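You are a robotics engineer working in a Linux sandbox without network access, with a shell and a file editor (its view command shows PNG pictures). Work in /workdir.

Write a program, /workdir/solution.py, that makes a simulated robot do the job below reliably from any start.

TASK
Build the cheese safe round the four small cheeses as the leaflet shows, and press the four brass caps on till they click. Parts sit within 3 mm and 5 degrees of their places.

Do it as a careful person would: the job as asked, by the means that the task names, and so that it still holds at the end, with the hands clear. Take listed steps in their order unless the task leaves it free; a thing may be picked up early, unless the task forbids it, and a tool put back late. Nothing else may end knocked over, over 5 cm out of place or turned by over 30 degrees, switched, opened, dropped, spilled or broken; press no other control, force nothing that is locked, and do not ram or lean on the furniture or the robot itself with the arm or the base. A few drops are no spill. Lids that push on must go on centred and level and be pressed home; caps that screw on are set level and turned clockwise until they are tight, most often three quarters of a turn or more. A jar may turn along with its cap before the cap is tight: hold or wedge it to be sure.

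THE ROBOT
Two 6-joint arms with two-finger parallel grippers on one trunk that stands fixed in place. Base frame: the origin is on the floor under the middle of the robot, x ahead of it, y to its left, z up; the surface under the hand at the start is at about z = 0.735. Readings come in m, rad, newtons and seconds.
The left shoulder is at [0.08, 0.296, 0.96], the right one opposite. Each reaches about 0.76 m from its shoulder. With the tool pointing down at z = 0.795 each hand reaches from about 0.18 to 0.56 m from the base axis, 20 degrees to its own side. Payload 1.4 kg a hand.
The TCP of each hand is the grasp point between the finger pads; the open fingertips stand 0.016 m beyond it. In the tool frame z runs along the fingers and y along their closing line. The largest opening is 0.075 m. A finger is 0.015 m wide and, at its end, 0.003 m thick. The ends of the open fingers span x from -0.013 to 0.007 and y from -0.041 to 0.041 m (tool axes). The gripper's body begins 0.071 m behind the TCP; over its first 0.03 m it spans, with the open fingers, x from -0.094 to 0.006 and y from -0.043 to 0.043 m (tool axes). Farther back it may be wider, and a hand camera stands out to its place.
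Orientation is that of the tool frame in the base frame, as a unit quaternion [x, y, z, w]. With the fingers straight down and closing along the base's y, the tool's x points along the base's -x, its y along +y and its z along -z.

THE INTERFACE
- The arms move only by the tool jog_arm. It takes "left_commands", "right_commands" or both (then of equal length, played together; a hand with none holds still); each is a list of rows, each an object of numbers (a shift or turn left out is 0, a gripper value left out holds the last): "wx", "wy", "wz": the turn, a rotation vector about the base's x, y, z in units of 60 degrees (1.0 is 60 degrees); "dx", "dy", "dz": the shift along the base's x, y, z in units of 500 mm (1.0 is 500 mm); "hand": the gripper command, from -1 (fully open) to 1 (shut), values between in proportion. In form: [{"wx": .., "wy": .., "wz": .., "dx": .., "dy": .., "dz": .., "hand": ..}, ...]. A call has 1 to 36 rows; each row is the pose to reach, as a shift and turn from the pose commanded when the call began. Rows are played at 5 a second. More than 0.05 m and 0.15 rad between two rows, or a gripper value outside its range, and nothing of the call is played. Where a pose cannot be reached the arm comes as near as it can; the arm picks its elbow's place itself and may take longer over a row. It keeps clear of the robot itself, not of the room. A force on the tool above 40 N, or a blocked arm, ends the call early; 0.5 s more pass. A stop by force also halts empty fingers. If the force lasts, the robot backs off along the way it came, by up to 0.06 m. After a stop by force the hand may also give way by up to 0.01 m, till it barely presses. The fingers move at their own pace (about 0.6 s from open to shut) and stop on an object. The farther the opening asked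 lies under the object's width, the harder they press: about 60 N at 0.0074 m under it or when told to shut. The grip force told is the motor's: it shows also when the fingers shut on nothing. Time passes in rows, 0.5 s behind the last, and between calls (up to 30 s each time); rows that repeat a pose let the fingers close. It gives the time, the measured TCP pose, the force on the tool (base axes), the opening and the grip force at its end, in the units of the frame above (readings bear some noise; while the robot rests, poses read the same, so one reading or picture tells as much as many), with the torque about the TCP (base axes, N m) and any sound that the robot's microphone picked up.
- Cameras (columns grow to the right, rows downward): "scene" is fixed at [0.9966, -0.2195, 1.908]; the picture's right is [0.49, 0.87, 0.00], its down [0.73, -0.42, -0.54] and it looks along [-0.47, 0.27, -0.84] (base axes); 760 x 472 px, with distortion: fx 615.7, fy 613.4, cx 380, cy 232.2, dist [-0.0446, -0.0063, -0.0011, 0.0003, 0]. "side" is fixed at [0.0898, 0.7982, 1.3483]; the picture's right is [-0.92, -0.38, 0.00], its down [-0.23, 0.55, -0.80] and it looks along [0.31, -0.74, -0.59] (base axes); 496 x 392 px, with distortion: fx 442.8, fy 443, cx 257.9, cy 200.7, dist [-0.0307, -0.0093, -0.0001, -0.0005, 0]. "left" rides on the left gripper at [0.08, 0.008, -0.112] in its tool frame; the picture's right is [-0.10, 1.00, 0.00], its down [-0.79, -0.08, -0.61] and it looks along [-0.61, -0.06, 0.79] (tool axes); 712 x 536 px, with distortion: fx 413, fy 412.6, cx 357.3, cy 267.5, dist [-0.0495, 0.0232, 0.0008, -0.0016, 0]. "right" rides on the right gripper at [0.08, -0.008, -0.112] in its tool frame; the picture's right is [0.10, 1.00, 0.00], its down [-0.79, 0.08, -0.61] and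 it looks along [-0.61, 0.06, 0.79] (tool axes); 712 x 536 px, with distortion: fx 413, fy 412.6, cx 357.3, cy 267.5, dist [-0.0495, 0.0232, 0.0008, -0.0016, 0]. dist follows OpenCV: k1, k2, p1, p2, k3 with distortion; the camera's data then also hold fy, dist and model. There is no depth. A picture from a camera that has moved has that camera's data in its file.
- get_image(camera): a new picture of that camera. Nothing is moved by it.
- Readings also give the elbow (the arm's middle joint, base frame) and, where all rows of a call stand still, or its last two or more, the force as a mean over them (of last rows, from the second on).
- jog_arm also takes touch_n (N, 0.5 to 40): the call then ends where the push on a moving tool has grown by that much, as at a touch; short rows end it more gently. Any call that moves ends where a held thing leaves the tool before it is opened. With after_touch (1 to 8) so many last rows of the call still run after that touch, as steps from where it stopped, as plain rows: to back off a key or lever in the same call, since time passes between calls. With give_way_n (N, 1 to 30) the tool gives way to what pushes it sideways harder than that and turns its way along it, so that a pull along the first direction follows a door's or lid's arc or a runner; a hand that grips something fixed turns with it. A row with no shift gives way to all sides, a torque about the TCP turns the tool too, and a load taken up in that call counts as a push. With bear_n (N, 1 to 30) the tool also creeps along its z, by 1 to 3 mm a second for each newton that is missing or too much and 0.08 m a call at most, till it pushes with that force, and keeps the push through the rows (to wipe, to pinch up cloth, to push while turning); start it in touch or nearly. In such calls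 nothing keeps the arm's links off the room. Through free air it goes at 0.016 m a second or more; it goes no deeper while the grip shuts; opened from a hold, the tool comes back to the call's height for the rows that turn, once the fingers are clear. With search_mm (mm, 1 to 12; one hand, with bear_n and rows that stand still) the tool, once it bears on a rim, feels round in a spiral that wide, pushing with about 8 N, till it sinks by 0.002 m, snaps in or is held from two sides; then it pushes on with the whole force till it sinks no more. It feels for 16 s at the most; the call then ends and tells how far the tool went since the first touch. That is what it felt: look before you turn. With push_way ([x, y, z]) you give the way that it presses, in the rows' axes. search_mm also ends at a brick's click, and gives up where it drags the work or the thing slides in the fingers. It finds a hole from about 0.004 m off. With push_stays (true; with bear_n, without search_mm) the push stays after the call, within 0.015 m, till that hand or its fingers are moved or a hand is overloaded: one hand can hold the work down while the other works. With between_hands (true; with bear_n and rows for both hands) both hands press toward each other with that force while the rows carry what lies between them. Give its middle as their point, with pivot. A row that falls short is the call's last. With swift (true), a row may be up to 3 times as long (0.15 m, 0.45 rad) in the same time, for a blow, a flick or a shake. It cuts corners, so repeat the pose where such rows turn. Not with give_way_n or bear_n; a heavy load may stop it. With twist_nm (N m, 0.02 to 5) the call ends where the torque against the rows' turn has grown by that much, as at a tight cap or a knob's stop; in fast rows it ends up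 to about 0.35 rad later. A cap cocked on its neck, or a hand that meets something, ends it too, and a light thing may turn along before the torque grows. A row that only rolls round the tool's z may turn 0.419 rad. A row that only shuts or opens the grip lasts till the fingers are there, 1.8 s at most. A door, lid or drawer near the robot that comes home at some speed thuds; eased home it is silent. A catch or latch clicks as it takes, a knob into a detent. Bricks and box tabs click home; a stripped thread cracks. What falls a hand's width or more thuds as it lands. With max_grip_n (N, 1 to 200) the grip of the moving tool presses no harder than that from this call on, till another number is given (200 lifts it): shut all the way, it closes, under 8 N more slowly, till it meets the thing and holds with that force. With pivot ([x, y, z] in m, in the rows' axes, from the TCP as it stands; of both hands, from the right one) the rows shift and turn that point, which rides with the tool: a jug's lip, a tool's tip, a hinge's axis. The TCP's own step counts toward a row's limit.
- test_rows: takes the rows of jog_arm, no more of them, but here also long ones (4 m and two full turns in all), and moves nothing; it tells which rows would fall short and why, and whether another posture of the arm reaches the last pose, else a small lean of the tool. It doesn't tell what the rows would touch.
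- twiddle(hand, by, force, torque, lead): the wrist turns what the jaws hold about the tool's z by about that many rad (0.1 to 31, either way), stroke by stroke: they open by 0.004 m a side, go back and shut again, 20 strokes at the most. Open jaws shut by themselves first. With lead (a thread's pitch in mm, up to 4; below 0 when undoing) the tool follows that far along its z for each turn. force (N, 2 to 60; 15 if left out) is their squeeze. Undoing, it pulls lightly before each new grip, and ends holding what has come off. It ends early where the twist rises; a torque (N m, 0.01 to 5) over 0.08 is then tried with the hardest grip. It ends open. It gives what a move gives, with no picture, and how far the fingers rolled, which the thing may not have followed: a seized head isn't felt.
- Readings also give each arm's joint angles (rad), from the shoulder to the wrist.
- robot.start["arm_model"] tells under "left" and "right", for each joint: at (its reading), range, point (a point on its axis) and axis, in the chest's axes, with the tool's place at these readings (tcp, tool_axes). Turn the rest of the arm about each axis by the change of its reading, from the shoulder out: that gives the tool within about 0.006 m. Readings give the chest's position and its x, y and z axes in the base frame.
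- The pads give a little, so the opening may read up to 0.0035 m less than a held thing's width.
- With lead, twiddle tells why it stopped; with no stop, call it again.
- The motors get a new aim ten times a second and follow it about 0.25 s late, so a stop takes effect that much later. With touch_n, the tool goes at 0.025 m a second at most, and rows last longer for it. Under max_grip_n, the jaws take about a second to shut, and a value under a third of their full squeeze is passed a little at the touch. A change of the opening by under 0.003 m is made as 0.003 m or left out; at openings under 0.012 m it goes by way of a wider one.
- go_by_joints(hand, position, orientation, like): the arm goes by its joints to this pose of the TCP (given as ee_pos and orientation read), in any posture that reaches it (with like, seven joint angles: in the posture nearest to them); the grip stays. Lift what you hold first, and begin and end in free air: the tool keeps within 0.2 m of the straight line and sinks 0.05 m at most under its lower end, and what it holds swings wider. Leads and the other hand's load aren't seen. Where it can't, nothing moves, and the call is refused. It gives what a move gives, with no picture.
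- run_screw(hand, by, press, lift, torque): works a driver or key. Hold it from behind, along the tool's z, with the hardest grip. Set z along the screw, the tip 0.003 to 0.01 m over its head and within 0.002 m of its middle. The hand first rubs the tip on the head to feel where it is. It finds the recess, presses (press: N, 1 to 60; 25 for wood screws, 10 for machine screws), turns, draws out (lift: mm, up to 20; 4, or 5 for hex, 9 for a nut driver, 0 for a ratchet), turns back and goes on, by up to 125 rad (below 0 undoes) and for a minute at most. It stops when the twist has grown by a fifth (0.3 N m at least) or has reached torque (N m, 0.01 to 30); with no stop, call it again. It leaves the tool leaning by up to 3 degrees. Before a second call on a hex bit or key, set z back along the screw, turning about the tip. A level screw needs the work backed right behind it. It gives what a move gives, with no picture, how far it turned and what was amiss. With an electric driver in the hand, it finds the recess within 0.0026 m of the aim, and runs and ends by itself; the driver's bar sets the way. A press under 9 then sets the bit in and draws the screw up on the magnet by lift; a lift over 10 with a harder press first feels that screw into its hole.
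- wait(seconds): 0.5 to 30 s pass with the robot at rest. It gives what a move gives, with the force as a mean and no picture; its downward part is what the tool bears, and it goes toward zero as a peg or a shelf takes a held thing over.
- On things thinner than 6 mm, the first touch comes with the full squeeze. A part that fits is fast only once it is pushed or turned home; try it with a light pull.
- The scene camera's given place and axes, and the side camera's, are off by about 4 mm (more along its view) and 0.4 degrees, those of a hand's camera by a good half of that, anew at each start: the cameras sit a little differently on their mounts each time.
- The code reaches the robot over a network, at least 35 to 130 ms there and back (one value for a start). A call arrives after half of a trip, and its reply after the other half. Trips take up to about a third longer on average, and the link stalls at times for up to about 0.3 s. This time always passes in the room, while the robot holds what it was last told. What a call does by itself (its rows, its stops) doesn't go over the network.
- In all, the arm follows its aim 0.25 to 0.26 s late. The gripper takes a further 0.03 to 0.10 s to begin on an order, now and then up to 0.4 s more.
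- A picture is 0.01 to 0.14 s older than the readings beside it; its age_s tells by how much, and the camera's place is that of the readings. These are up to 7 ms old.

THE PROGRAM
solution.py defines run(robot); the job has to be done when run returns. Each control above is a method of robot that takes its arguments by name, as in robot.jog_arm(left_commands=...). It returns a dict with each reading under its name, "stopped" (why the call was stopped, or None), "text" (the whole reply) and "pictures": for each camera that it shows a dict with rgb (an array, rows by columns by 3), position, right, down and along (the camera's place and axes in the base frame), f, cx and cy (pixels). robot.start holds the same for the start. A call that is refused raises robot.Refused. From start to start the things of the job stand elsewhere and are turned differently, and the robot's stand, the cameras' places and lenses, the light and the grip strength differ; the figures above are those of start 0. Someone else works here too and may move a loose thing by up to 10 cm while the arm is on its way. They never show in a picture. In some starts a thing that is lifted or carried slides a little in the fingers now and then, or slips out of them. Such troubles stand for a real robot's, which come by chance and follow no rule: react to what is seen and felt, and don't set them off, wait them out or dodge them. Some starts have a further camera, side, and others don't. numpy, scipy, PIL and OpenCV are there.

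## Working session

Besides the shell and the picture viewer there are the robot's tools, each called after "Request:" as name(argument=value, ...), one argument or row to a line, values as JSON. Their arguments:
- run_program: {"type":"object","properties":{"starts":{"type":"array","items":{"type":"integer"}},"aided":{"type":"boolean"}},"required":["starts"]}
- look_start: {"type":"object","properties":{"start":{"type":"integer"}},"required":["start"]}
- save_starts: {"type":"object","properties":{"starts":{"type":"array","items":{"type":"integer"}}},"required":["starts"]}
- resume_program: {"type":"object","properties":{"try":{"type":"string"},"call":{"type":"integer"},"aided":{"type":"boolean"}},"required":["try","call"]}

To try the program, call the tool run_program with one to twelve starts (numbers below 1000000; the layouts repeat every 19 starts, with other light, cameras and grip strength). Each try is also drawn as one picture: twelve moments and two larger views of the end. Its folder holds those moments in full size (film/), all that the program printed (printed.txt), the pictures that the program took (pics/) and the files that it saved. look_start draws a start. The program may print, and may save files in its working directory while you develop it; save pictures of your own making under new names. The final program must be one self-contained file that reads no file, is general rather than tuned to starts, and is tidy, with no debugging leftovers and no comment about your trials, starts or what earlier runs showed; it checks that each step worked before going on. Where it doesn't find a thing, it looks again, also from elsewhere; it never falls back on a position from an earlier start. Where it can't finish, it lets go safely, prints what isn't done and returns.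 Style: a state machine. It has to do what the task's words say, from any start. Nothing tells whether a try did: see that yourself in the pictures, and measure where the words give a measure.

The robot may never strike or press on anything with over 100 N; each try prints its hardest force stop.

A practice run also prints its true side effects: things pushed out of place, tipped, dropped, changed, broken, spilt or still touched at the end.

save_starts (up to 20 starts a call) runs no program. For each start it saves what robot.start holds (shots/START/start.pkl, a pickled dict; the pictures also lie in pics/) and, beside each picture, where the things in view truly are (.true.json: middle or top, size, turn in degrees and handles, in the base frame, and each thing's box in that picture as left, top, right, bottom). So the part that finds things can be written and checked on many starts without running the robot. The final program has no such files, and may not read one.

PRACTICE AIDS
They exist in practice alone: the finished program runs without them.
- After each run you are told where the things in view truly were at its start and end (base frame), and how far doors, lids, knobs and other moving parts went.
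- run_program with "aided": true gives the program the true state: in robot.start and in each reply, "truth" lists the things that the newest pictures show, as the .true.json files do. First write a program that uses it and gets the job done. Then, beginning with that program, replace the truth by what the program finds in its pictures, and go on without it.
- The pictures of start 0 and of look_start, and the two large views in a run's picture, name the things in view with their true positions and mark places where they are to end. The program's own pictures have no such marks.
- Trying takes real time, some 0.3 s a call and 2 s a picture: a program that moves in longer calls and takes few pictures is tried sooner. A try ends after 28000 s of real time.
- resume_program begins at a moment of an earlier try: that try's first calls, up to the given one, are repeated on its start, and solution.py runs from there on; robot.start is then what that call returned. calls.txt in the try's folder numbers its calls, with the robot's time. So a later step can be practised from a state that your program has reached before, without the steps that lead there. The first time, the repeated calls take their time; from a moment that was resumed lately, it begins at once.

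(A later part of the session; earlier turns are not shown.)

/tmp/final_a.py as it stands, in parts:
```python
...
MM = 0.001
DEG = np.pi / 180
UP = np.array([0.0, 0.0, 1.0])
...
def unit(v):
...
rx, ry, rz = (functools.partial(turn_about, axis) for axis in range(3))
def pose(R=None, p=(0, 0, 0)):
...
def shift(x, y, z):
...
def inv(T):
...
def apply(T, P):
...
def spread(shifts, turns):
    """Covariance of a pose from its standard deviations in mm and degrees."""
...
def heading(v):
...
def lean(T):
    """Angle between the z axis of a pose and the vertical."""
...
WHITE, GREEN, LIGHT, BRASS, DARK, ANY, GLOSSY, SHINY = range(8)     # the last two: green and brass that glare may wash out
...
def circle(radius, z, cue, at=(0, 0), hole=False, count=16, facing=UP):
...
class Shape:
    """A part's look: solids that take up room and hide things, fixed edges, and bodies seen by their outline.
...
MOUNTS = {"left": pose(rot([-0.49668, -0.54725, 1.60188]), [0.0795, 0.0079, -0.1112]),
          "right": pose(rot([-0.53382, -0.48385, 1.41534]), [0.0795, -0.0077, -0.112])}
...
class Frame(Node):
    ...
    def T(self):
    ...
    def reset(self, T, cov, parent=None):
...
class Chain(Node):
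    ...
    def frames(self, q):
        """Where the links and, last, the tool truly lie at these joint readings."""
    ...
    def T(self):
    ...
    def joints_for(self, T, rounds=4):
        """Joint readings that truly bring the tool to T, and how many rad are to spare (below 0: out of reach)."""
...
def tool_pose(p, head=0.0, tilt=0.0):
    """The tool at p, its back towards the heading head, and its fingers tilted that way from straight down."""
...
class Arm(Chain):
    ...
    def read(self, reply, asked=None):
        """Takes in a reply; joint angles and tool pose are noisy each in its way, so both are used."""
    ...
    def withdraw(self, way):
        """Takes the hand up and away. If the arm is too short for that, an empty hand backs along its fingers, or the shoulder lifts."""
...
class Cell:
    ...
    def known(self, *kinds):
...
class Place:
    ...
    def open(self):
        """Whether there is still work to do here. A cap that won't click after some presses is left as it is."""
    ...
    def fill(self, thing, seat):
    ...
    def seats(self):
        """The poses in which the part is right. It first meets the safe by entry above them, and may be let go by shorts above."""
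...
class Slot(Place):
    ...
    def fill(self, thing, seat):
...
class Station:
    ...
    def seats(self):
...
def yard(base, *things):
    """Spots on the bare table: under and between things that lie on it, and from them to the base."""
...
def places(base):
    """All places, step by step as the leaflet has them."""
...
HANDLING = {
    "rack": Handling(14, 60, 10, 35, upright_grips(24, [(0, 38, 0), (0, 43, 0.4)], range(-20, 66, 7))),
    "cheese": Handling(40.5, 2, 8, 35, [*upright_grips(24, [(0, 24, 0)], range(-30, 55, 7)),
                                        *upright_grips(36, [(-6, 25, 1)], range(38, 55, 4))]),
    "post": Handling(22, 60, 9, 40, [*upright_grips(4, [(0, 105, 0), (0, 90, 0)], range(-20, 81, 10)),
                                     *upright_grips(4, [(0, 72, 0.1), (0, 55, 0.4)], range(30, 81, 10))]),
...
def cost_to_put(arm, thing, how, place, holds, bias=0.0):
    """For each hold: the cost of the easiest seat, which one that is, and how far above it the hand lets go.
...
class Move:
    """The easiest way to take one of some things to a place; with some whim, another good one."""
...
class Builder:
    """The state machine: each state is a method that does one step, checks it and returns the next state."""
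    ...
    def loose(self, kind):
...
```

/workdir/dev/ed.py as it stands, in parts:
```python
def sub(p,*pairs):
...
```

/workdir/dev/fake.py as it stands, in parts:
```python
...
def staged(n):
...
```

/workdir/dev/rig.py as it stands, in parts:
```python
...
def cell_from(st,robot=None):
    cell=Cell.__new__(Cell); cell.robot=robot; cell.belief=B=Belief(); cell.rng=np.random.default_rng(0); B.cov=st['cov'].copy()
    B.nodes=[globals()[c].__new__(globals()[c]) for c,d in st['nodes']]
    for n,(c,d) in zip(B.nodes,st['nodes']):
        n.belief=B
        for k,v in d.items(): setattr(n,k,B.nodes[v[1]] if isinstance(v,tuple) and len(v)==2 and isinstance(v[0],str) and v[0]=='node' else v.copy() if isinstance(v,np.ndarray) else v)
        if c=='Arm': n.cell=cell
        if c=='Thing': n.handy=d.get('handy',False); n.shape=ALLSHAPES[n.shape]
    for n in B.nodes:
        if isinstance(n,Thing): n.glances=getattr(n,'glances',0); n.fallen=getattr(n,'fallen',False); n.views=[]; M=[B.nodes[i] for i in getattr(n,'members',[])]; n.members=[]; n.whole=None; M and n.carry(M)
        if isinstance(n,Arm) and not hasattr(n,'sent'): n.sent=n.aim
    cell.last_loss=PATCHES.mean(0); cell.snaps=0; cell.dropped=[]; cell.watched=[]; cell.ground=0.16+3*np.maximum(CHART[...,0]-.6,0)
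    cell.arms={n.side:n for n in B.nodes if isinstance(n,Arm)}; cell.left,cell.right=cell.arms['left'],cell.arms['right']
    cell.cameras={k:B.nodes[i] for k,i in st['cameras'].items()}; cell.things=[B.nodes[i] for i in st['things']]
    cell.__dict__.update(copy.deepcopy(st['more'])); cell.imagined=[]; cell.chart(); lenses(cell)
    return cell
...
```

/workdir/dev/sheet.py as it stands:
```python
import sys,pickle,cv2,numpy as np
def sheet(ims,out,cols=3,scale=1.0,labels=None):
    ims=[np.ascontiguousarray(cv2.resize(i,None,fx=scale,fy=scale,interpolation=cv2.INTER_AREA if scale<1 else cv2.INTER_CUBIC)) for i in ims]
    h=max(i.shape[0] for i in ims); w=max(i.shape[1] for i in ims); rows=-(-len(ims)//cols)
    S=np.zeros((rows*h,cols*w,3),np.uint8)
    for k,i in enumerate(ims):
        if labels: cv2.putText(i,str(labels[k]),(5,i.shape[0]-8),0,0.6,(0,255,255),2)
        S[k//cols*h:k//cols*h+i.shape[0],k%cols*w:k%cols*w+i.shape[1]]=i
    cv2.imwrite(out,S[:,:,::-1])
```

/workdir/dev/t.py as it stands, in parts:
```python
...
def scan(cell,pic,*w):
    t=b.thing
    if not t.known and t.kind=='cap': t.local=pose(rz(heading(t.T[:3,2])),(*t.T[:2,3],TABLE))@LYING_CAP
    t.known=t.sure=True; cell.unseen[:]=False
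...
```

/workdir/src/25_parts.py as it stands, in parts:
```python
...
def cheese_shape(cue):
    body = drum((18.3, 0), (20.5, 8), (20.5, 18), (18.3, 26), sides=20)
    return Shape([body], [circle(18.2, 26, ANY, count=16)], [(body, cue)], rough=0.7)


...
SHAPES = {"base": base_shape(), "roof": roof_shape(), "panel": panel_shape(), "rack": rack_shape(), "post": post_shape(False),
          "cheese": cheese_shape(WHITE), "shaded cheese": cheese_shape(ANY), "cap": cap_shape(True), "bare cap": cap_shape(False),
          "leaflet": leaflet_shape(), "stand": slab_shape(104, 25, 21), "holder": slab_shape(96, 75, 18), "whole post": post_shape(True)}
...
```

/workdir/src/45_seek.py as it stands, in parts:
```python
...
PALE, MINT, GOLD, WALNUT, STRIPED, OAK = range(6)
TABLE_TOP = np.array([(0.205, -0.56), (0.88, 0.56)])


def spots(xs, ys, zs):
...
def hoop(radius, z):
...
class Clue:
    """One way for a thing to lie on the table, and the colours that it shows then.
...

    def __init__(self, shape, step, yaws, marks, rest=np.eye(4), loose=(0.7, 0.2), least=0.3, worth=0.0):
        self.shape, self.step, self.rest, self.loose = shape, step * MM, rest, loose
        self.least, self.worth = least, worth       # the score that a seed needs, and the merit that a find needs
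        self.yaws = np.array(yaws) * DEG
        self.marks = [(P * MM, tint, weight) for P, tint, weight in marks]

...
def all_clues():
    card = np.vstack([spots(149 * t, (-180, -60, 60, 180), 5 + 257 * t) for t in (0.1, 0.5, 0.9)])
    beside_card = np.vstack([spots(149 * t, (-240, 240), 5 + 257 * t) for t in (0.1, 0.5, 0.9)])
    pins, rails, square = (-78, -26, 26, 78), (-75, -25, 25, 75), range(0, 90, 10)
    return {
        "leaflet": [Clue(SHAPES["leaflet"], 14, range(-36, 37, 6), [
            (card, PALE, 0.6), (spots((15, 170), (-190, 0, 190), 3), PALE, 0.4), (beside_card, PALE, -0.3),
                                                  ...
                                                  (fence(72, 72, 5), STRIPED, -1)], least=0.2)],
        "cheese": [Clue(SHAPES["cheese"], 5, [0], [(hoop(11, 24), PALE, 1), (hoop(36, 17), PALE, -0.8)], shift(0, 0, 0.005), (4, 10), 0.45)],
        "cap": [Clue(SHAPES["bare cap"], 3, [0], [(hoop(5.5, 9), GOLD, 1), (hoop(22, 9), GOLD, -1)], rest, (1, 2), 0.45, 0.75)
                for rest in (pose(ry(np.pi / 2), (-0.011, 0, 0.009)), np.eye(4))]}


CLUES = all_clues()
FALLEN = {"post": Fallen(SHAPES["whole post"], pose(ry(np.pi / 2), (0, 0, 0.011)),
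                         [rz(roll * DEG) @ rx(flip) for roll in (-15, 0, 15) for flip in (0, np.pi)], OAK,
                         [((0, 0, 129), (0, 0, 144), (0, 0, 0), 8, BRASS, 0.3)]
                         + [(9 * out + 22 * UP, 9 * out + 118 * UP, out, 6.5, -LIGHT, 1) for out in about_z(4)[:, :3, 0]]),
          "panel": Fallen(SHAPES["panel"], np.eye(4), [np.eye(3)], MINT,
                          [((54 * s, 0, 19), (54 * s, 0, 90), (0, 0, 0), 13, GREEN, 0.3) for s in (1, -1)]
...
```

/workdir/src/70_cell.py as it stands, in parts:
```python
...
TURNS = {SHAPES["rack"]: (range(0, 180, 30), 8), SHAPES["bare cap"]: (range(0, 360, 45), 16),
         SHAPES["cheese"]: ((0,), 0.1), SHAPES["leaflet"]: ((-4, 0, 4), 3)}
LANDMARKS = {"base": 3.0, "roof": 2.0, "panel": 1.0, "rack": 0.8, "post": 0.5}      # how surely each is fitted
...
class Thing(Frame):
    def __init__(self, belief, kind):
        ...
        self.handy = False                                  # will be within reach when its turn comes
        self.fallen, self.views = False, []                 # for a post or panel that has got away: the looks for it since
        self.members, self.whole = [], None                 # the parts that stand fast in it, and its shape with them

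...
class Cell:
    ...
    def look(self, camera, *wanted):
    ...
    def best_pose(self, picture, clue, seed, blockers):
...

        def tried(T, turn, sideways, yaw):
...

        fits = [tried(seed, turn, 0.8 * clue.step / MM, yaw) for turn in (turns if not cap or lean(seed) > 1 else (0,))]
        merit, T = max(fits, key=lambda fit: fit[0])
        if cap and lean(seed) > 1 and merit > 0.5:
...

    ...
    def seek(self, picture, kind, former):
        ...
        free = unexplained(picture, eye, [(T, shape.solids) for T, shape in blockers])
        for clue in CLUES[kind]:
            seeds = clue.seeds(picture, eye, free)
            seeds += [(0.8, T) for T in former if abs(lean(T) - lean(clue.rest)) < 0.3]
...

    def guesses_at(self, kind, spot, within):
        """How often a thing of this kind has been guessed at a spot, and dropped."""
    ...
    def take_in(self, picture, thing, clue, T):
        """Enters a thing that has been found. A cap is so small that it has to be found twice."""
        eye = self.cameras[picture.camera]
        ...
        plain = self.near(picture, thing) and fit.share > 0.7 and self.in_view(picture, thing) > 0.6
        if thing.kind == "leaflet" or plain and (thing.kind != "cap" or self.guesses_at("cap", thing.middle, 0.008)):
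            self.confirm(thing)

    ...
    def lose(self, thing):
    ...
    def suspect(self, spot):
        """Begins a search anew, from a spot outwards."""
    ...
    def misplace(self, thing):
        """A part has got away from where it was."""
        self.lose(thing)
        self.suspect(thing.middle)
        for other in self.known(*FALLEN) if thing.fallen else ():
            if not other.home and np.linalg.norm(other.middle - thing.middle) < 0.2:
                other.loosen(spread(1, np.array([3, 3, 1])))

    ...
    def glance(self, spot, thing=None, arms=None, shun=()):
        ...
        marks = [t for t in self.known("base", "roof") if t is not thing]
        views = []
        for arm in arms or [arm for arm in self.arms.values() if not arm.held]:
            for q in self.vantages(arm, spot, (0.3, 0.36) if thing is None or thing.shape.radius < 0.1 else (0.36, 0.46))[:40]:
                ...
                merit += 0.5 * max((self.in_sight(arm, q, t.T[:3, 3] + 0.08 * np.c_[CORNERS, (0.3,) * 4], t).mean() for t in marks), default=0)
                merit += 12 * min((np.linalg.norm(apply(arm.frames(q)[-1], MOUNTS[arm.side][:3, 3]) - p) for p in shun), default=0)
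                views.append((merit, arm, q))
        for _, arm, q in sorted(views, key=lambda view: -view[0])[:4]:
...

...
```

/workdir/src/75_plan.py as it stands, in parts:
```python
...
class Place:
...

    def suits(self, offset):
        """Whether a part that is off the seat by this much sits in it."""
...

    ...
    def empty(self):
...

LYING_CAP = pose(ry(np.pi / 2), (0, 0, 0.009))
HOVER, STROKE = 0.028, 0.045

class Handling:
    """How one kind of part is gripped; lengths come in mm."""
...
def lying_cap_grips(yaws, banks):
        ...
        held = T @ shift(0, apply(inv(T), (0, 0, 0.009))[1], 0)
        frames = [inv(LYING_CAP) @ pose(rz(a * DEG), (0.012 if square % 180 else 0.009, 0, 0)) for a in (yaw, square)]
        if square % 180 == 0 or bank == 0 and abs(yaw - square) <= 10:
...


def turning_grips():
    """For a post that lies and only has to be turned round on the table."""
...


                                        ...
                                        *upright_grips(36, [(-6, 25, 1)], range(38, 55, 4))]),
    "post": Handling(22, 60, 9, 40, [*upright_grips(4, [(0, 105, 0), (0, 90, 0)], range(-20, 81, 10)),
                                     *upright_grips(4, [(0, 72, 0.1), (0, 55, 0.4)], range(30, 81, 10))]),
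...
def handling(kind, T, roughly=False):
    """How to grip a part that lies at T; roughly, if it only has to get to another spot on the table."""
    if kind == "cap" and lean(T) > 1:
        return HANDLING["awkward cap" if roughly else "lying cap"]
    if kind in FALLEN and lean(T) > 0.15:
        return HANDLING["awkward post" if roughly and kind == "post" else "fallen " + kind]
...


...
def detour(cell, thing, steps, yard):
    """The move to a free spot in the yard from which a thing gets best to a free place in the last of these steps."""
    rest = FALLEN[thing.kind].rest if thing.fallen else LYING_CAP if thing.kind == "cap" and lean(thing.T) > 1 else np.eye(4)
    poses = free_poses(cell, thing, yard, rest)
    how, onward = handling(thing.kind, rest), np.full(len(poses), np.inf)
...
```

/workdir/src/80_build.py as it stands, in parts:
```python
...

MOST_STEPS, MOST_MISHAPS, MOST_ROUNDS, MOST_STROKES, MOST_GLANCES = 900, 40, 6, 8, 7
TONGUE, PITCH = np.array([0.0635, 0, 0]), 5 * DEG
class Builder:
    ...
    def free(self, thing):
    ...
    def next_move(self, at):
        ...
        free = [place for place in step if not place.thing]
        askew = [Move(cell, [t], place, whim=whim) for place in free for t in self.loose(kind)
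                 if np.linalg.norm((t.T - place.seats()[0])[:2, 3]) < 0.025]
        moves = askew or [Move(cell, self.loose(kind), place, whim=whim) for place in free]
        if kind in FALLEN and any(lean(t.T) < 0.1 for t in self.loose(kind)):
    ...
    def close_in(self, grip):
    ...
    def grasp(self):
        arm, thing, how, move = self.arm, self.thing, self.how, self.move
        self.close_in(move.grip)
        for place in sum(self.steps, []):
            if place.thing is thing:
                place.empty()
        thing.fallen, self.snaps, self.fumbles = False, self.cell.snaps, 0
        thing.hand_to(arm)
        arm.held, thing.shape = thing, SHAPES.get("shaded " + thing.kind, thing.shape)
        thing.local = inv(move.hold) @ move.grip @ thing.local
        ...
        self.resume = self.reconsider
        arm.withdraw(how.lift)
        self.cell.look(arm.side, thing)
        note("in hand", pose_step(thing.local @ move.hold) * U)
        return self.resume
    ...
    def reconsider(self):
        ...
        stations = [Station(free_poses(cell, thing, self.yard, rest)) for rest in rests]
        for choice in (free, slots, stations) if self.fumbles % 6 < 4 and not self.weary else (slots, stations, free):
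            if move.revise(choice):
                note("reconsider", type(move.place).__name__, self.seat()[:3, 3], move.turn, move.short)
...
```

View /workdir/v/a.png

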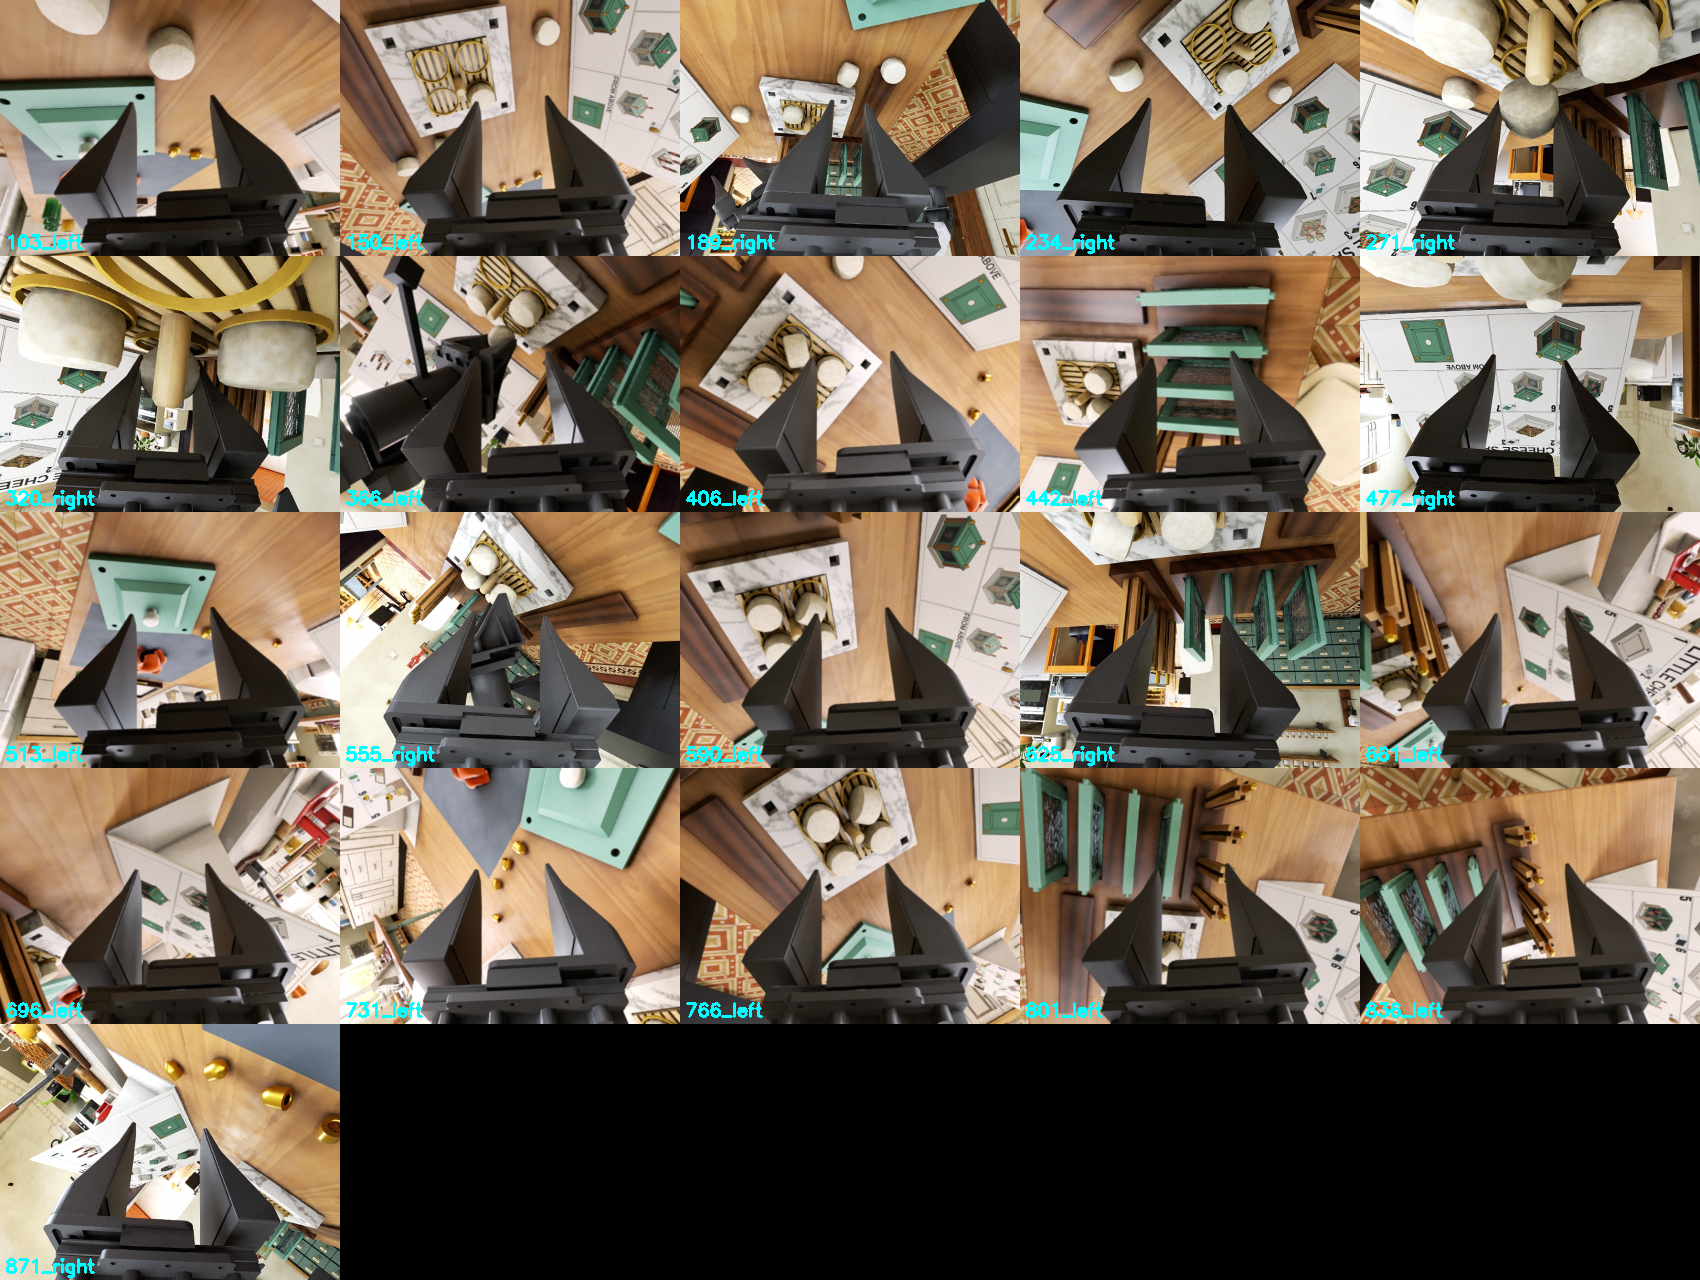

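```bash
cd /workdir && python3 - <<'E'
import sys; sys.path.insert(0,'dev')
from sheet import sheet
import glob,cv2,os
d='runs/047_start101/pics/'
num=lambda f:int(os.path.basename(f).split('_')[0])
fs=sorted(glob.glob(d+'*.png'),key=num)
print(' '.join(os.path.basename(f)[:-4].replace('_left','L').replace('_right','R') for f in fs if 225<=num(f)<=410))
R=[f for f in fs if 250<=num(f)<=400 and 'right' in f][:18]
L=[f for f in fs if 262<=num(f)<=400 and 'left' in f][:12]
sheet([cv2.imread(f)[60:360,200:520,::-1] for f in R+L],'v/a.png',6,.88,[os.path.basename(f)[:-4] for f in R+L])
E
```

```text
225R 227R 229R 232R 234R 236R 238R 240R 242R 245R 247L 249R 252R 254R 258R 261R 264L 265R 267L 268R 270L 271R 273L 274R 279L 280R 284R 286R 287R 288R 293R 298R 301R 304L 305R 306R 311R 315R 320R 324R 326R 327R 328R 330R 332R 333R 334R 337R 342R 345R 350R 353R 355R 361R 363R 366L 367R 369L 370R 373L 374R 381L 382R 384R 389L 391L 393L 396L 398L 400L 402L 404L 406L 408L 410L
```

View /workdir/v/a.png

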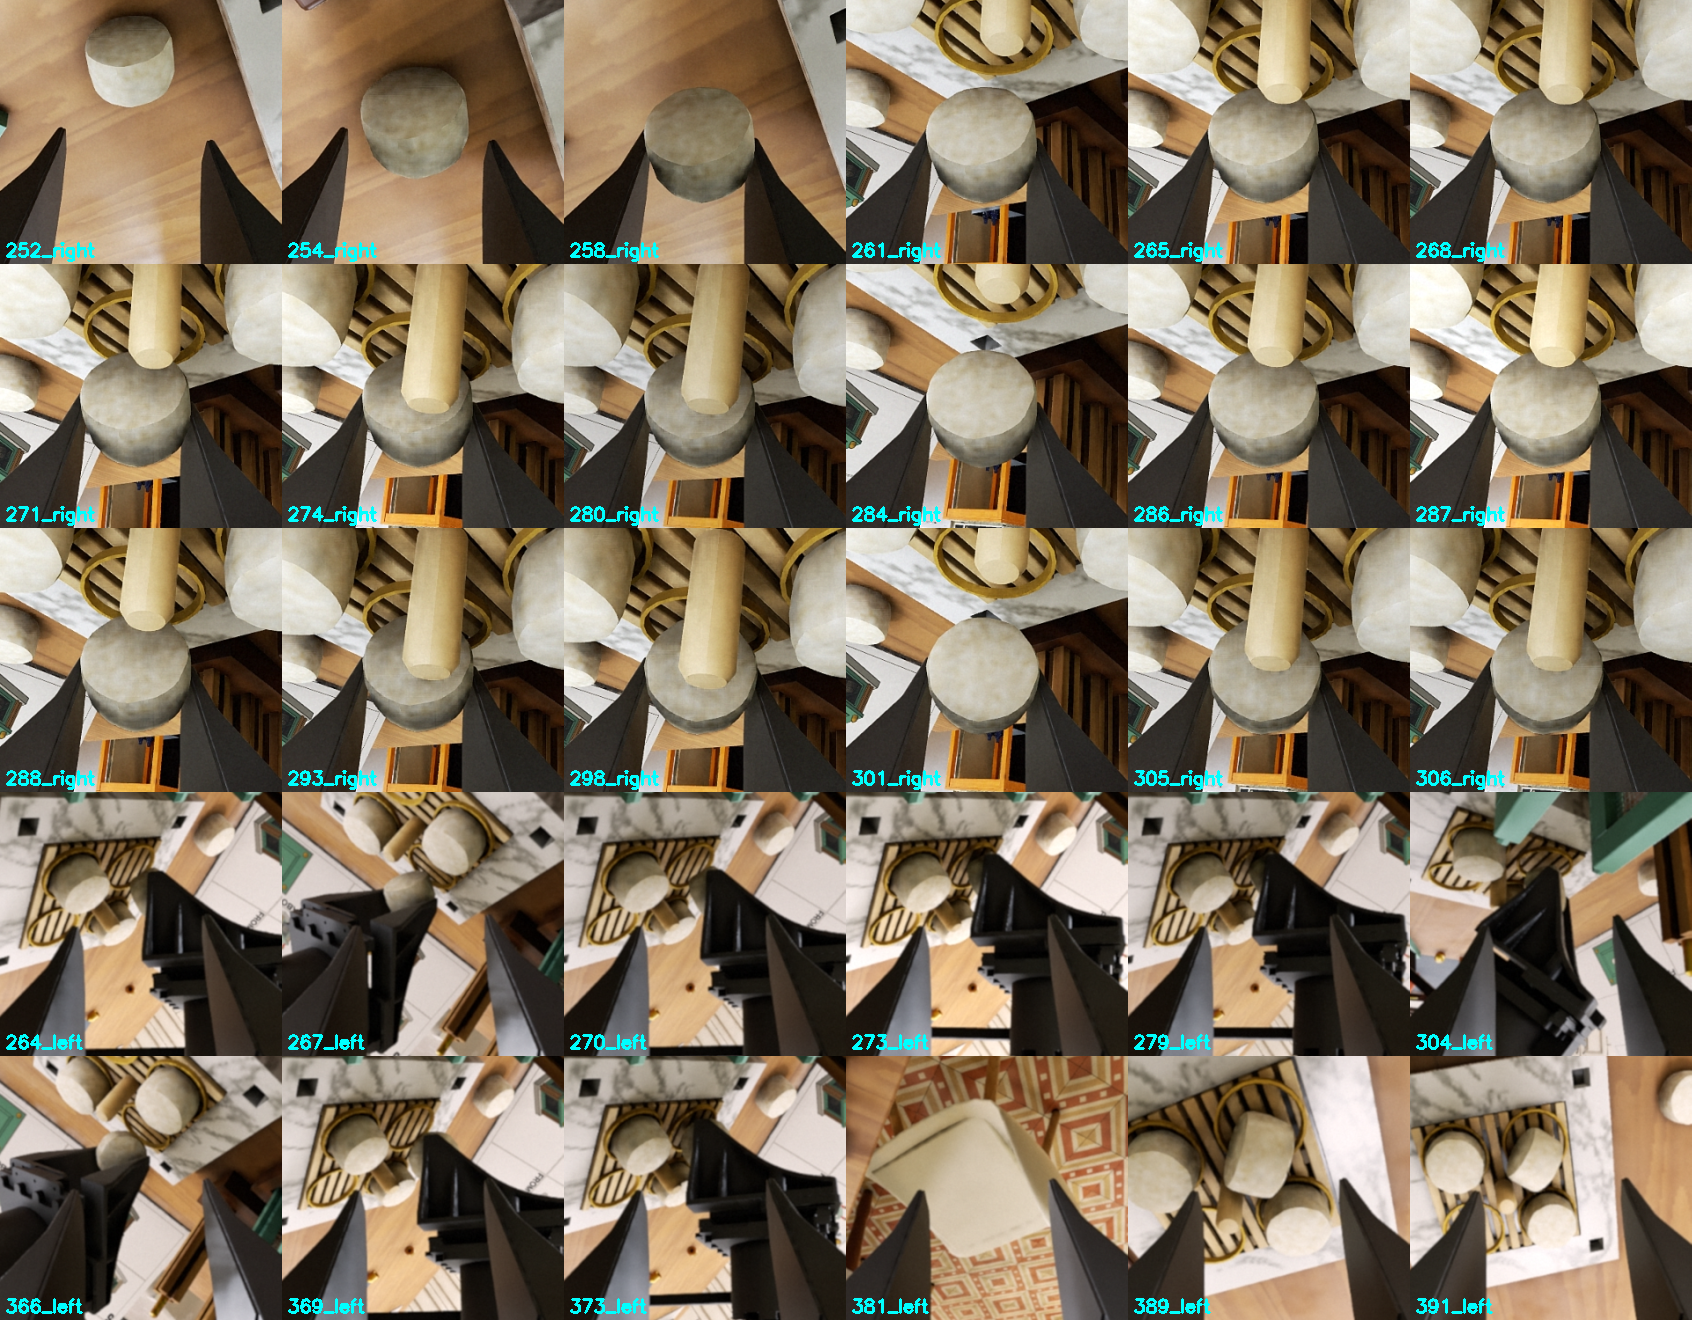

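```bash
cd /workdir && free -m | head -2; for f in runs/03[4-8]_*/log.txt; do s=$(echo $f | sed 's/.*start//;s/.log.*//'); echo -n "L$((s%19)):$(grep -c 'move cheese' $f)/$(grep -c 'move post' $f)/$(grep -c 'move panel' $f)/$(grep -c 'move cap' $f)/T$(grep -c TROUBLE $f) "; done; echo; export OMP_NUM_THREADS=1; ( /usr/bin/time -v python3 dev/t.py 13 2>&1 | grep -E "move p|Maximum res|built|Not done|Elapsed" | cut -c1-130 )
```

```text
               total        used        free      shared  buff/cache   available
Mem:            3984         418        3203          13         637        3566
L8:0/0/0/6/T0 L0:4/4/4/5/T0 L1:4/4/4/8/T0 L2:4/4/2/1/T14 L3:4/4/6/16/T2 L7:4/4/4/0/T14 L8:4/4/4/3/T14 L9:5/4/4/6/T1 L10:4/4/4/11/T2 L12:0/0/0/0/T0 L14:0/0/0/0/T0 L17:4/4/2/0/T14 L18:5/4/5/2/T14 L7:0/0/0/0/T0 L7:0/0/0/0/T0 L2:4/4/6/5/T2 L3:4/4/4/6/T1 L7:4/4/6/9/T9 L8:4/4/6/10/T1 L9:4/4/4/6/T5 L12:5/4/4/8/T2 L14:4/4/4/0/T1 L17:5/4/5/5/T4 L18:5/4/5/32/T9 
```

```bash
cd /workdir && export OMP_NUM_THREADS=1; cat > /tmp/all.sh <<'E'
#!/bin/bash
# all.sh n... : smoke plans
export OMP_NUM_THREADS=1
printf '%s\n' "$@" | xargs -P2 -I{} sh -c 'python3 /workdir/dev/t.py {} > /tmp/t_{}.txt 2>&1'
for n in "$@"; do echo -n "L$n "; for k in rack cheese post panel roof cap; do echo -n "$(grep -c "move $k" /tmp/t_$n.txt)/"; done; echo " slot:$(grep -c Slot /tmp/t_$n.txt) T:$(grep -c '^T ' /tmp/t_$n.txt) $(tail -2 /tmp/t_$n.txt | tr '\n' ' ' | cut -c1-90)"; done
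E
chmod +x /tmp/all.sh; cd /workdir; time /tmp/all.sh $(seq 0 18)
```

```text
Still running in the background as job /tmp/bash_jobs.1000/72f7722e1fce (pid 19453).
```

```bash
cat /tmp/bash_jobs.1000/72f7722e1fce/stdout; cat /tmp/bash_jobs.1000/72f7722e1fce/stderr; grep "move p" /tmp/t_13.txt | cut -c1-120
```

```text
L0 1/4/4/4/1/6/ slot:0 T:0 The cheese safe is built. 92.49298644065857 4510 [775] 
L1 1/4/4/4/1/8/ slot:0 T:0 The cheese safe is built. 109.4436867237091 4849 [798] 
L2 1/4/4/4/1/4/ slot:0 T:0 Not done: 1 x cap 89.54281830787659 4941 [775] 
L3 1/4/4/4/1/6/ slot:0 T:0 The cheese safe is built. 91.09777283668518 4841 [792] 
L4 1/4/4/4/1/5/ slot:0 T:0 The cheese safe is built. 93.39754891395569 4608 [763] 
L5 1/4/4/4/1/6/ slot:0 T:0 The cheese safe is built. 90.19383573532104 4767 [799] 
L6 1/4/4/4/1/6/ slot:0 T:0 The cheese safe is built. 87.65454435348511 4769 [788] 
L7 1/4/4/4/1/5/ slot:0 T:0 The cheese safe is built. 92.40692114830017 4979 [777] 
L8 1/4/4/5/1/12/ slot:0 T:0 Not done: 2 x cap 132.78857493400574 5392 [874] 
L9 1/4/4/4/1/12/ slot:0 T:0 Not done: 1 x cap 139.7641794681549 5226 [842] 
L10 1/4/4/4/1/5/ slot:0 T:0 Not done: 1 x cap 91.1896059513092 4563 [748] 
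L11 1/4/4/4/1/7/ slot:0 T:0 The cheese safe is built. 108.58555126190186 4978 [819] 
L12 1/4/4/4/1/7/ slot:0 T:0 The cheese safe is built. 99.85570573806763 4499 [783] 
L13 1/4/4/4/1/6/ slot:0 T:0 The cheese safe is built. 85.7240195274353 5046 [815] 
L14 1/4/4/4/1/4/ slot:0 T:0 Not done: 1 x cap 95.50195097923279 4728 [746] 
L15 1/4/5/90/0/0/ slot:0 T:0 Not done: 3 x panel, 1 x roof, 4 x cap 241.50363683700562 18315 [4472] 
L16 1/4/4/4/1/5/ slot:0 T:0 The cheese safe is built. 81.93371534347534 4908 [782] 
L17 1/4/4/4/1/5/ slot:0 T:0 The cheese safe is built. 78.45394706726074 4663 [751] 
L18 1/4/4/4/1/6/ slot:0 T:0 The cheese safe is built. 96.13352704048157 4912 [789] 

real	17m27.632s
user	32m36.098s
sys	0m29.372s
[187] move post left 1.7 [0.63 0.36 0.74] Place tilt 50 50 [ 0.6  -0.03  0.75] [  0.   0. 105.] 0.0
[222] move post left 1.2 [0.62 0.2  0.74] Place tilt 40 40 [0.63 0.1  0.75] [  0.   0. 105.] 0.0
[258] move post left 0.9 [0.63 0.26 0.74] Place tilt 30 30 [0.46 0.01 0.75] [  0.   0. 105.] 0.0
[293] move post left 0.5 [0.63 0.31 0.74] Place tilt 30 30 [0.5  0.14 0.75] [  0.   0. 105.] 0.0
[329] move panel right 4.5 [0.37 0.27 0.74] Place tilt 70 70 [0.62 0.04 0.76] [  0.   0. 107.] 0.016
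[376] move panel right 3.2 [0.42 0.27 0.74] Place tilt 60 60 [0.48 0.07 0.76] [ 20.  -0. 107.] 0.0
[423] move panel left 1.0 [0.47 0.27 0.74] Place tilt 40 40 [ 0.53 -0.01  0.76] [  0.   0. 107.] 0.0
[470] move panel left 1.2 [0.52 0.28 0.74] Place tilt 40 40 [0.57 0.12 0.76] [  0.   0. 107.] 0.0
```

```bash
cd /workdir; grep "move p" /tmp/t_15.txt | head -12 | cut -c1-120; grep "move panel" /tmp/t_8.txt | cut -c1-120; ls runs | grep -E "start(15|34|53|72|91)$"; cat > /tmp/tab.py <<'E'
exec(open('/workdir/dev/rig.py').read()); exec(open('/workdir/dev/fake.py').read())
def setup(n,upto):
    cell,F=staged(n); b=Builder(cell); b.steps=places(cell.known('base')[0]); b.yard=yard(*cell.known('base','roof','rack'))
    for step in b.steps[:upto]:
        for p,t in zip(step,cell.known(step[0].kind)):
            t.reset(p.seats()[0],spread(.3,.3)); p.fill(t,p.seats()[0])
    for a in cell.arms.values():
        s=1 if a.side=='left' else -1; a.q=a.joints_for(tool_pose((0.29, 0.46 * s, 1.06), 0.6 * s, 0.2))[0]
    return cell,b,F
if __name__=='__main__':
  for n in map(int,sys.argv[2:]):
    k=int(sys.argv[1]); cell,b,F=setup(n,k); kind=b.steps[k][0].kind; B=cell.known('base')[0].T
    print('L',n,'base',B[:2,3],round(heading(B[:3,0])/DEG),[t.T[:2,3].round(2).tolist() for t in b.loose(kind)])
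    for p in b.steps[k]:
        M=[Move(cell,[t],p) for t in b.loose(kind)]
        how=HANDLING[kind]; put=[cost_to_put(a,b.loose(kind)[0],how,p,how.holds)[0].min() for a in cell.arms.values()]
        print('  ',p.seats()[0][:2,3],' '.join('%s%.1f'%(m.arm.side[0],m.cost) if np.isfinite(m.cost) else '----' for m in M),' put',np.round(put,1))
E
OMP_NUM_THREADS=1 python3 /tmp/tab.py 3 15 13 8
```

```text
[181] move post left 1.7 [0.62 0.31 0.74] Place tilt 40 40 [ 0.59 -0.    0.75] [ 0.  0. 90.] 0.0
[220] move post left 0.6 [0.63 0.36 0.74] Place tilt 30 30 [ 0.45 -0.    0.75] [ 0.  0. 90.] 0.0
[258] move post left 0.9 [0.62 0.26 0.74] Place tilt 30 30 [0.45 0.14 0.75] [  0.   0. 105.] 0.0
[292] move post left 0.5 [0.45 0.14 0.75] Place tilt 30 30 [0.59 0.14 0.75] [  0.   0. 105.] 0.0
[328] move post left 0.6 [0.61 0.21 0.74] Place tilt 30 30 [0.45 0.14 0.75] [  0.   0. 105.] 0.0
[363] move panel right 7.7 [0.39 0.28 0.74] Place tilt 80 80 [0.59 0.07 0.76] [ 20.  -0. 107.] 0.008
[410] move panel right 8.0 [ 0.52 -0.    0.76] Place tilt 80 80 [0.59 0.07 0.76] [ 20.  -0. 107.] 0.008
[456] move panel right 8.0 [ 0.52 -0.    0.76] Place tilt 80 80 [0.59 0.07 0.76] [ 20.  -0. 107.] 0.008
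[502] move panel right 8.0 [ 0.52 -0.    0.76] Place tilt 80 80 [0.59 0.07 0.76] [ 20.  -0. 107.] 0.008
[548] move panel right 8.0 [ 0.52 -0.    0.76] Place tilt 80 80 [0.59 0.07 0.76] [ 20.  -0. 107.] 0.008
[594] move panel right 8.0 [ 0.52 -0.    0.76] Place tilt 80 80 [0.59 0.07 0.76] [ 20.  -0. 107.] 0.008
[639] move panel right 8.0 [ 0.52 -0.    0.76] Place tilt 80 80 [0.59 0.07 0.76] [ 20.  -0. 107.] 0.008
[348] move panel right 8.9 [0.31 0.29 0.74] Place tilt 80 80 [0.57 0.06 0.76] [  0.   0. 107.] 0.032
[395] move panel right 9.0 [0.36 0.29 0.74] Place tilt 80 80 [0.57 0.06 0.76] [  0.   0. 107.] 0.032
[444] move panel right 9.7 [0.46 0.29 0.74] Place tilt 80 80 [0.57 0.06 0.76] [  0.   0. 107.] 0.032
[494] move panel left 6.1 [0.49 0.13 0.76] Place tilt 70 70 [0.57 0.06 0.76] [ 20.  -0. 107.] 0.008
[542] move panel left 0.6 [0.41 0.29 0.74] Place tilt 30 30 [0.49 0.13 0.76] [  0.   0. 107.] 0.0
026_start34
L 15 base [0.52 0.07] -90 [[0.38, 0.28], [0.44, 0.28], [0.48, 0.27], [0.54, 0.27]]
   [ 0.52 -0.  ] l1.7 l1.6 l1.6 l4.9  put [0.3 0.3]
   [0.59 0.07] r7.7 ---- ---- ----  put [inf 3.7]
   [0.52 0.14] l0.6 l0.6 l0.6 l1.4  put [0.1 1.4]
   [0.45 0.07] l1.1 l1.1 l1.2 l1.9  put [0.2 0.4]
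L 13 base [0.55 0.06] -106 [[0.37, 0.27], [0.42, 0.27], [0.47, 0.27], [0.52, 0.28]]
   [ 0.53 -0.01] l1.0 l1.0 l1.0 l1.3  put [0.2 0.4]
   [0.62 0.04] r4.5 r4.5 ---- ----  put [inf 1.4]
   [0.57 0.12] l1.0 l1.0 l1.0 l1.2  put [0.1 inf]
   [0.48 0.07] r2.4 r3.2 ---- ----  put [inf 0.3]
L 8 base [0.5  0.06] 94 [[0.31, 0.29], [0.36, 0.29], [0.41, 0.29], [0.46, 0.29]]
   [0.49 0.13] l0.6 l0.6 l0.6 l0.6  put [0.1 0.7]
   [0.43 0.05] l0.6 l0.6 l0.6 l0.6  put [0.2 0.2]
   [ 0.5  -0.01] r1.7 l1.5 l1.3 l1.3  put [0.3 0.2]
   [0.57 0.06] r8.9 r9.0 ---- r9.6  put [2.4 4.9]
```

```bash
cd /workdir && cp -r src /tmp/src_047 && cat > /tmp/e.py <<'E'
exec(open('dev/ed.py').read())
sub('80_build.py',
('MOST_STEPS, MOST_MISHAPS, MOST_ROUNDS, MOST_STROKES, MOST_GLANCES = 900, 40, 6, 8, 7','MOST_STEPS, MOST_MISHAPS, MOST_ROUNDS, MOST_STROKES, MOST_GLANCES = 600, 24, 4, 8, 7'),
('''        for choice in (free, slots, stations) if self.fumbles % 6 < 4 and not self.weary else (slots, stations, free):
''','''        planned = [move.place] * (isinstance(move.place, Place) and self.fumbles < 3)
        for choice in (planned, free, slots, stations) if self.fumbles % 6 < 4 and not self.weary else (slots, stations, free):
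'''),
('''        self.close_in(move.grip)
        for place in sum(self.steps, []):
            if place.thing is thing:
                place.empty()
        thing.fallen, self.snaps, self.fumbles = False, self.cell.snaps, 0
''','''        self.close_in(move.grip)
        for place in sum(self.steps, []):
            if place.thing is thing:
                place.empty()
        deep = max((place.entry for place in self.free(thing) if place.holds(thing)), default=0)
        thing.fallen, thing.astray, self.snaps, self.fumbles = False, False, self.cell.snaps, 0
'''),
('''        arm.withdraw(how.lift)
        self.cell.look(arm.side, thing)
''','''        arm.withdraw(max(how.lift, deep + 0.02))
        self.cell.look(arm.side, thing)
'''),
('''        askew = [Move(cell, [t], place, whim=whim) for place in free for t in self.loose(kind)
                 if np.linalg.norm((t.T - place.seats()[0])[:2, 3]) < 0.025]
''','''        askew = [Move(cell, [t], place, whim=whim) for place in free for t in self.loose(kind) if place.holds(t)]
'''))
sub('75_plan.py',
('''    def suits(self, offset):''','''    def holds(self, thing):
        """Whether a part is in this place or over it, if only askew."""
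        return np.linalg.norm((thing.T - self.seats()[0])[:2, 3]) < 0.025

    def suits(self, offset):'''),
('''LYING_CAP = pose(ry(np.pi / 2), (0, 0, 0.009))
''',''),
('''        frames = [inv(LYING_CAP) @ pose(rz(a * DEG), (0.012 if square % 180 else 0.009, 0, 0)) for a in (yaw, square)]''',
 '''        frames = [inv(LYING["cap"]) @ pose(rz(a * DEG), (0.001 if square % 180 else -0.002, 0, 0)) for a in (yaw, square)]'''),
('''def turning_grips():''','''def lying_cheese_grips(tilts):
    """Across a cheese that lies on its side. Either face may become its top."""
    for yaw, tilt, flip in itertools.product((0, np.pi), tilts, (np.eye(4), pose(rx(np.pi), (0, 0, 0.026)))):
        grip = inv(LYING["cheese"]) @ tool_pose((0, 0, 0.0205), yaw, tilt * DEG) @ shift(0, 0, -0.011)
        yield grip, flip @ grip, (tilt / 60) ** 2


def turning_grips():'''),
('''    "post": Handling(22, 60, 9''','''    "lying cheese": Handling(40.5, 2, 8, 35, lying_cheese_grips(range(-54, 55, 3))),
    "post": Handling(22, 60, 9'''),
('''    if kind == "cap" and lean(T) > 1:
        return HANDLING["awkward cap" if roughly else "lying cap"]
''','''    if kind in LYING and lean(T) > 1:
        return HANDLING["awkward cap" if roughly and kind == "cap" else "lying " + kind]
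'''),
('''    rest = FALLEN[thing.kind].rest if thing.fallen else LYING_CAP if thing.kind == "cap" and lean(thing.T) > 1 else np.eye(4)
''','''    rest = FALLEN[thing.kind].rest if thing.fallen else LYING[thing.kind] if lean(thing.T) > 1 else np.eye(4)
'''))
sub('45_seek.py',
('''TABLE_TOP = np.array([(0.205, -0.56), (0.88, 0.56)])
''','''TABLE_TOP = np.array([(0.205, -0.56), (0.88, 0.56)])
LYING = {"cap": pose(ry(np.pi / 2), (-0.011, 0, 0.009)), "cheese": pose(ry(np.pi / 2), (-0.013, 0, 0.0205))}
'''),
('''loose=(0.7, 0.2), least=0.3, worth=0.0):
        self.shape, self.step, self.rest, self.loose = shape, step * MM, rest, loose
''','''loose=(0.7, 0.2), least=0.3, worth=0.0, rare=False):
        self.shape, self.step, self.rest, self.loose = shape, step * MM, rest, loose
        self.rare = rare                            # a thing lies this way only after a fall
'''),
('''(4, 10), 0.45)],
''','''(4, 10), 0.45),
                   Clue(SHAPES["cheese"], 5, [0], [(hoop(9, 24), PALE, 1), (hoop(36, 20), PALE, -0.8)], LYING["cheese"], (2, 4), 0.45,
                        rare=True)],
'''),
('for rest in (pose(ry(np.pi / 2), (-0.011, 0, 0.009)), np.eye(4))]}','for rest in (LYING["cap"], np.eye(4))]}'))
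sub('25_parts.py',
('''    return Shape([body], [circle(18.2, 26, ANY, count=16)], [(body, cue)], rough=0.7)''',
 '''    return Shape([body], [circle(18.2, 26, ANY), circle(18.2, 0, ANY, facing=-UP)], [(body, cue)], rough=0.7)'''))
sub('70_cell.py',
('SHAPES["cheese"]: ((0,), 0.1)','SHAPES["cheese"]: (range(0, 180, 20), 9)'),
('''        self.fallen, self.views = False, [] ''','''        self.astray = False                                 # it has got away from the hand or from its spot
        self.fallen, self.views = False, [] '''),
('''        fits = [tried(seed, turn, 0.8 * clue.step / MM, yaw) for turn in (turns if not cap or lean(seed) > 1 else (0,))]
''','''        if shape in (SHAPES["bare cap"], SHAPES["cheese"]) and lean(seed) < 1:
            turns, yaw = (0,), 0.1
        fits = [tried(seed, turn, 0.8 * clue.step / MM, yaw) for turn in turns]
'''),
('''        for clue in CLUES[kind]:
            seeds = clue.seeds''','''        missing.sort(key=lambda t: not t.astray)
        for clue in (clue for clue in CLUES[kind] if missing[0].astray or not clue.rare):
            seeds = clue.seeds'''),
('''A cap is so small that it has to be found twice."""''','''A cap, being small, and a cheese that may have tumbled have to be found twice."""'''),
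('''        if thing.kind == "leaflet" or plain and (thing.kind != "cap" or self.guesses_at("cap", thing.middle, 0.008)):
''','''        twice = thing.kind == "cap" or thing.kind == "cheese" and thing.astray
        if thing.kind == "leaflet" or plain and (not twice or self.guesses_at(thing.kind, thing.middle, 0.008)):
'''),
('''        self.lose(thing)
        self.suspect(thing.middle)
''','''        self.lose(thing)
        self.suspect(thing.middle)
        thing.astray = True
'''),
('''                merit += 12 * min((np.linalg.norm(apply(arm.frames(q)[-1], MOUNTS[arm.side][:3, 3]) - p) for p in shun), default=0)
''','''                eye = apply(arm.frames(q)[-1], MOUNTS[arm.side][:3, 3])
                merit += 12 * min((np.linalg.norm(eye - p) for p in shun), default=0) + 5 * steep * unit(eye - spot)[2]
'''),
('''        views = []
        for arm in arms or''','''        views, steep = [], bool(thing and thing.astray and thing.kind == "cheese")      # only from above is it plain how it lies
        for arm in arms or'''))
sub('/workdir/dev/rig.py',("n.views=[]; M=","n.views=[]; n.astray=getattr(n,'astray',False); M="))
sub('/workdir/dev/t.py',("@LYING_CAP","@shift(.011,0,0)@LYING['cap']"))
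E
python3 /tmp/e.py; grep -n "LYING_CAP" src/*.py dev/*.py; grep -n "ALLSHAPES=" dev/rig.py | cut -c1-200; grep -n "pose(rz(a \* DEG)" -B8 -A3 src/75_plan.py | head -30
```

```text
25:ALLSHAPES=[v for k,v in SHAPES.items() if k not in('bare cap','whole post')]+[c.shape for v in CLUES.values() for c in v]+[SHAPES['whole post']]
123-    """Across the cap or end to end, with the fingertips just off the table. The jaws may be askew to it, and banked."""
124-    tips = hand_balls(34)[hand_balls(34)[:, 2] > 0]
125-    for yaw, bank, tilt in itertools.product(yaws, banks, range(-40, 66, 5)):
126-        square = 90 * round(yaw / 90)
127-        T = pose(rx(bank * DEG) @ ry(-tilt * DEG) @ DOWN, (0, 0, 0.009)) @ shift(0, 0, -0.009)
128-        low = placed(T, tips)
129-        T = moved(T, UP * max(0, 0.002 - (low[:, 2] - low[:, 3]).min()))
130-        held = T @ shift(0, apply(inv(T), (0, 0, 0.009))[1], 0)
131:        frames = [inv(LYING["cap"]) @ pose(rz(a * DEG), (0.001 if square % 180 else -0.002, 0, 0)) for a in (yaw, square)]
132-        if square % 180 == 0 or bank == 0 and abs(yaw - square) <= 10:
133-            yield frames[0] @ T, frames[1] @ held, (tilt / 60) ** 2 + (bank / 18) ** 2 + abs(yaw - square) / 20 + square % 180 / 90
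134-
```

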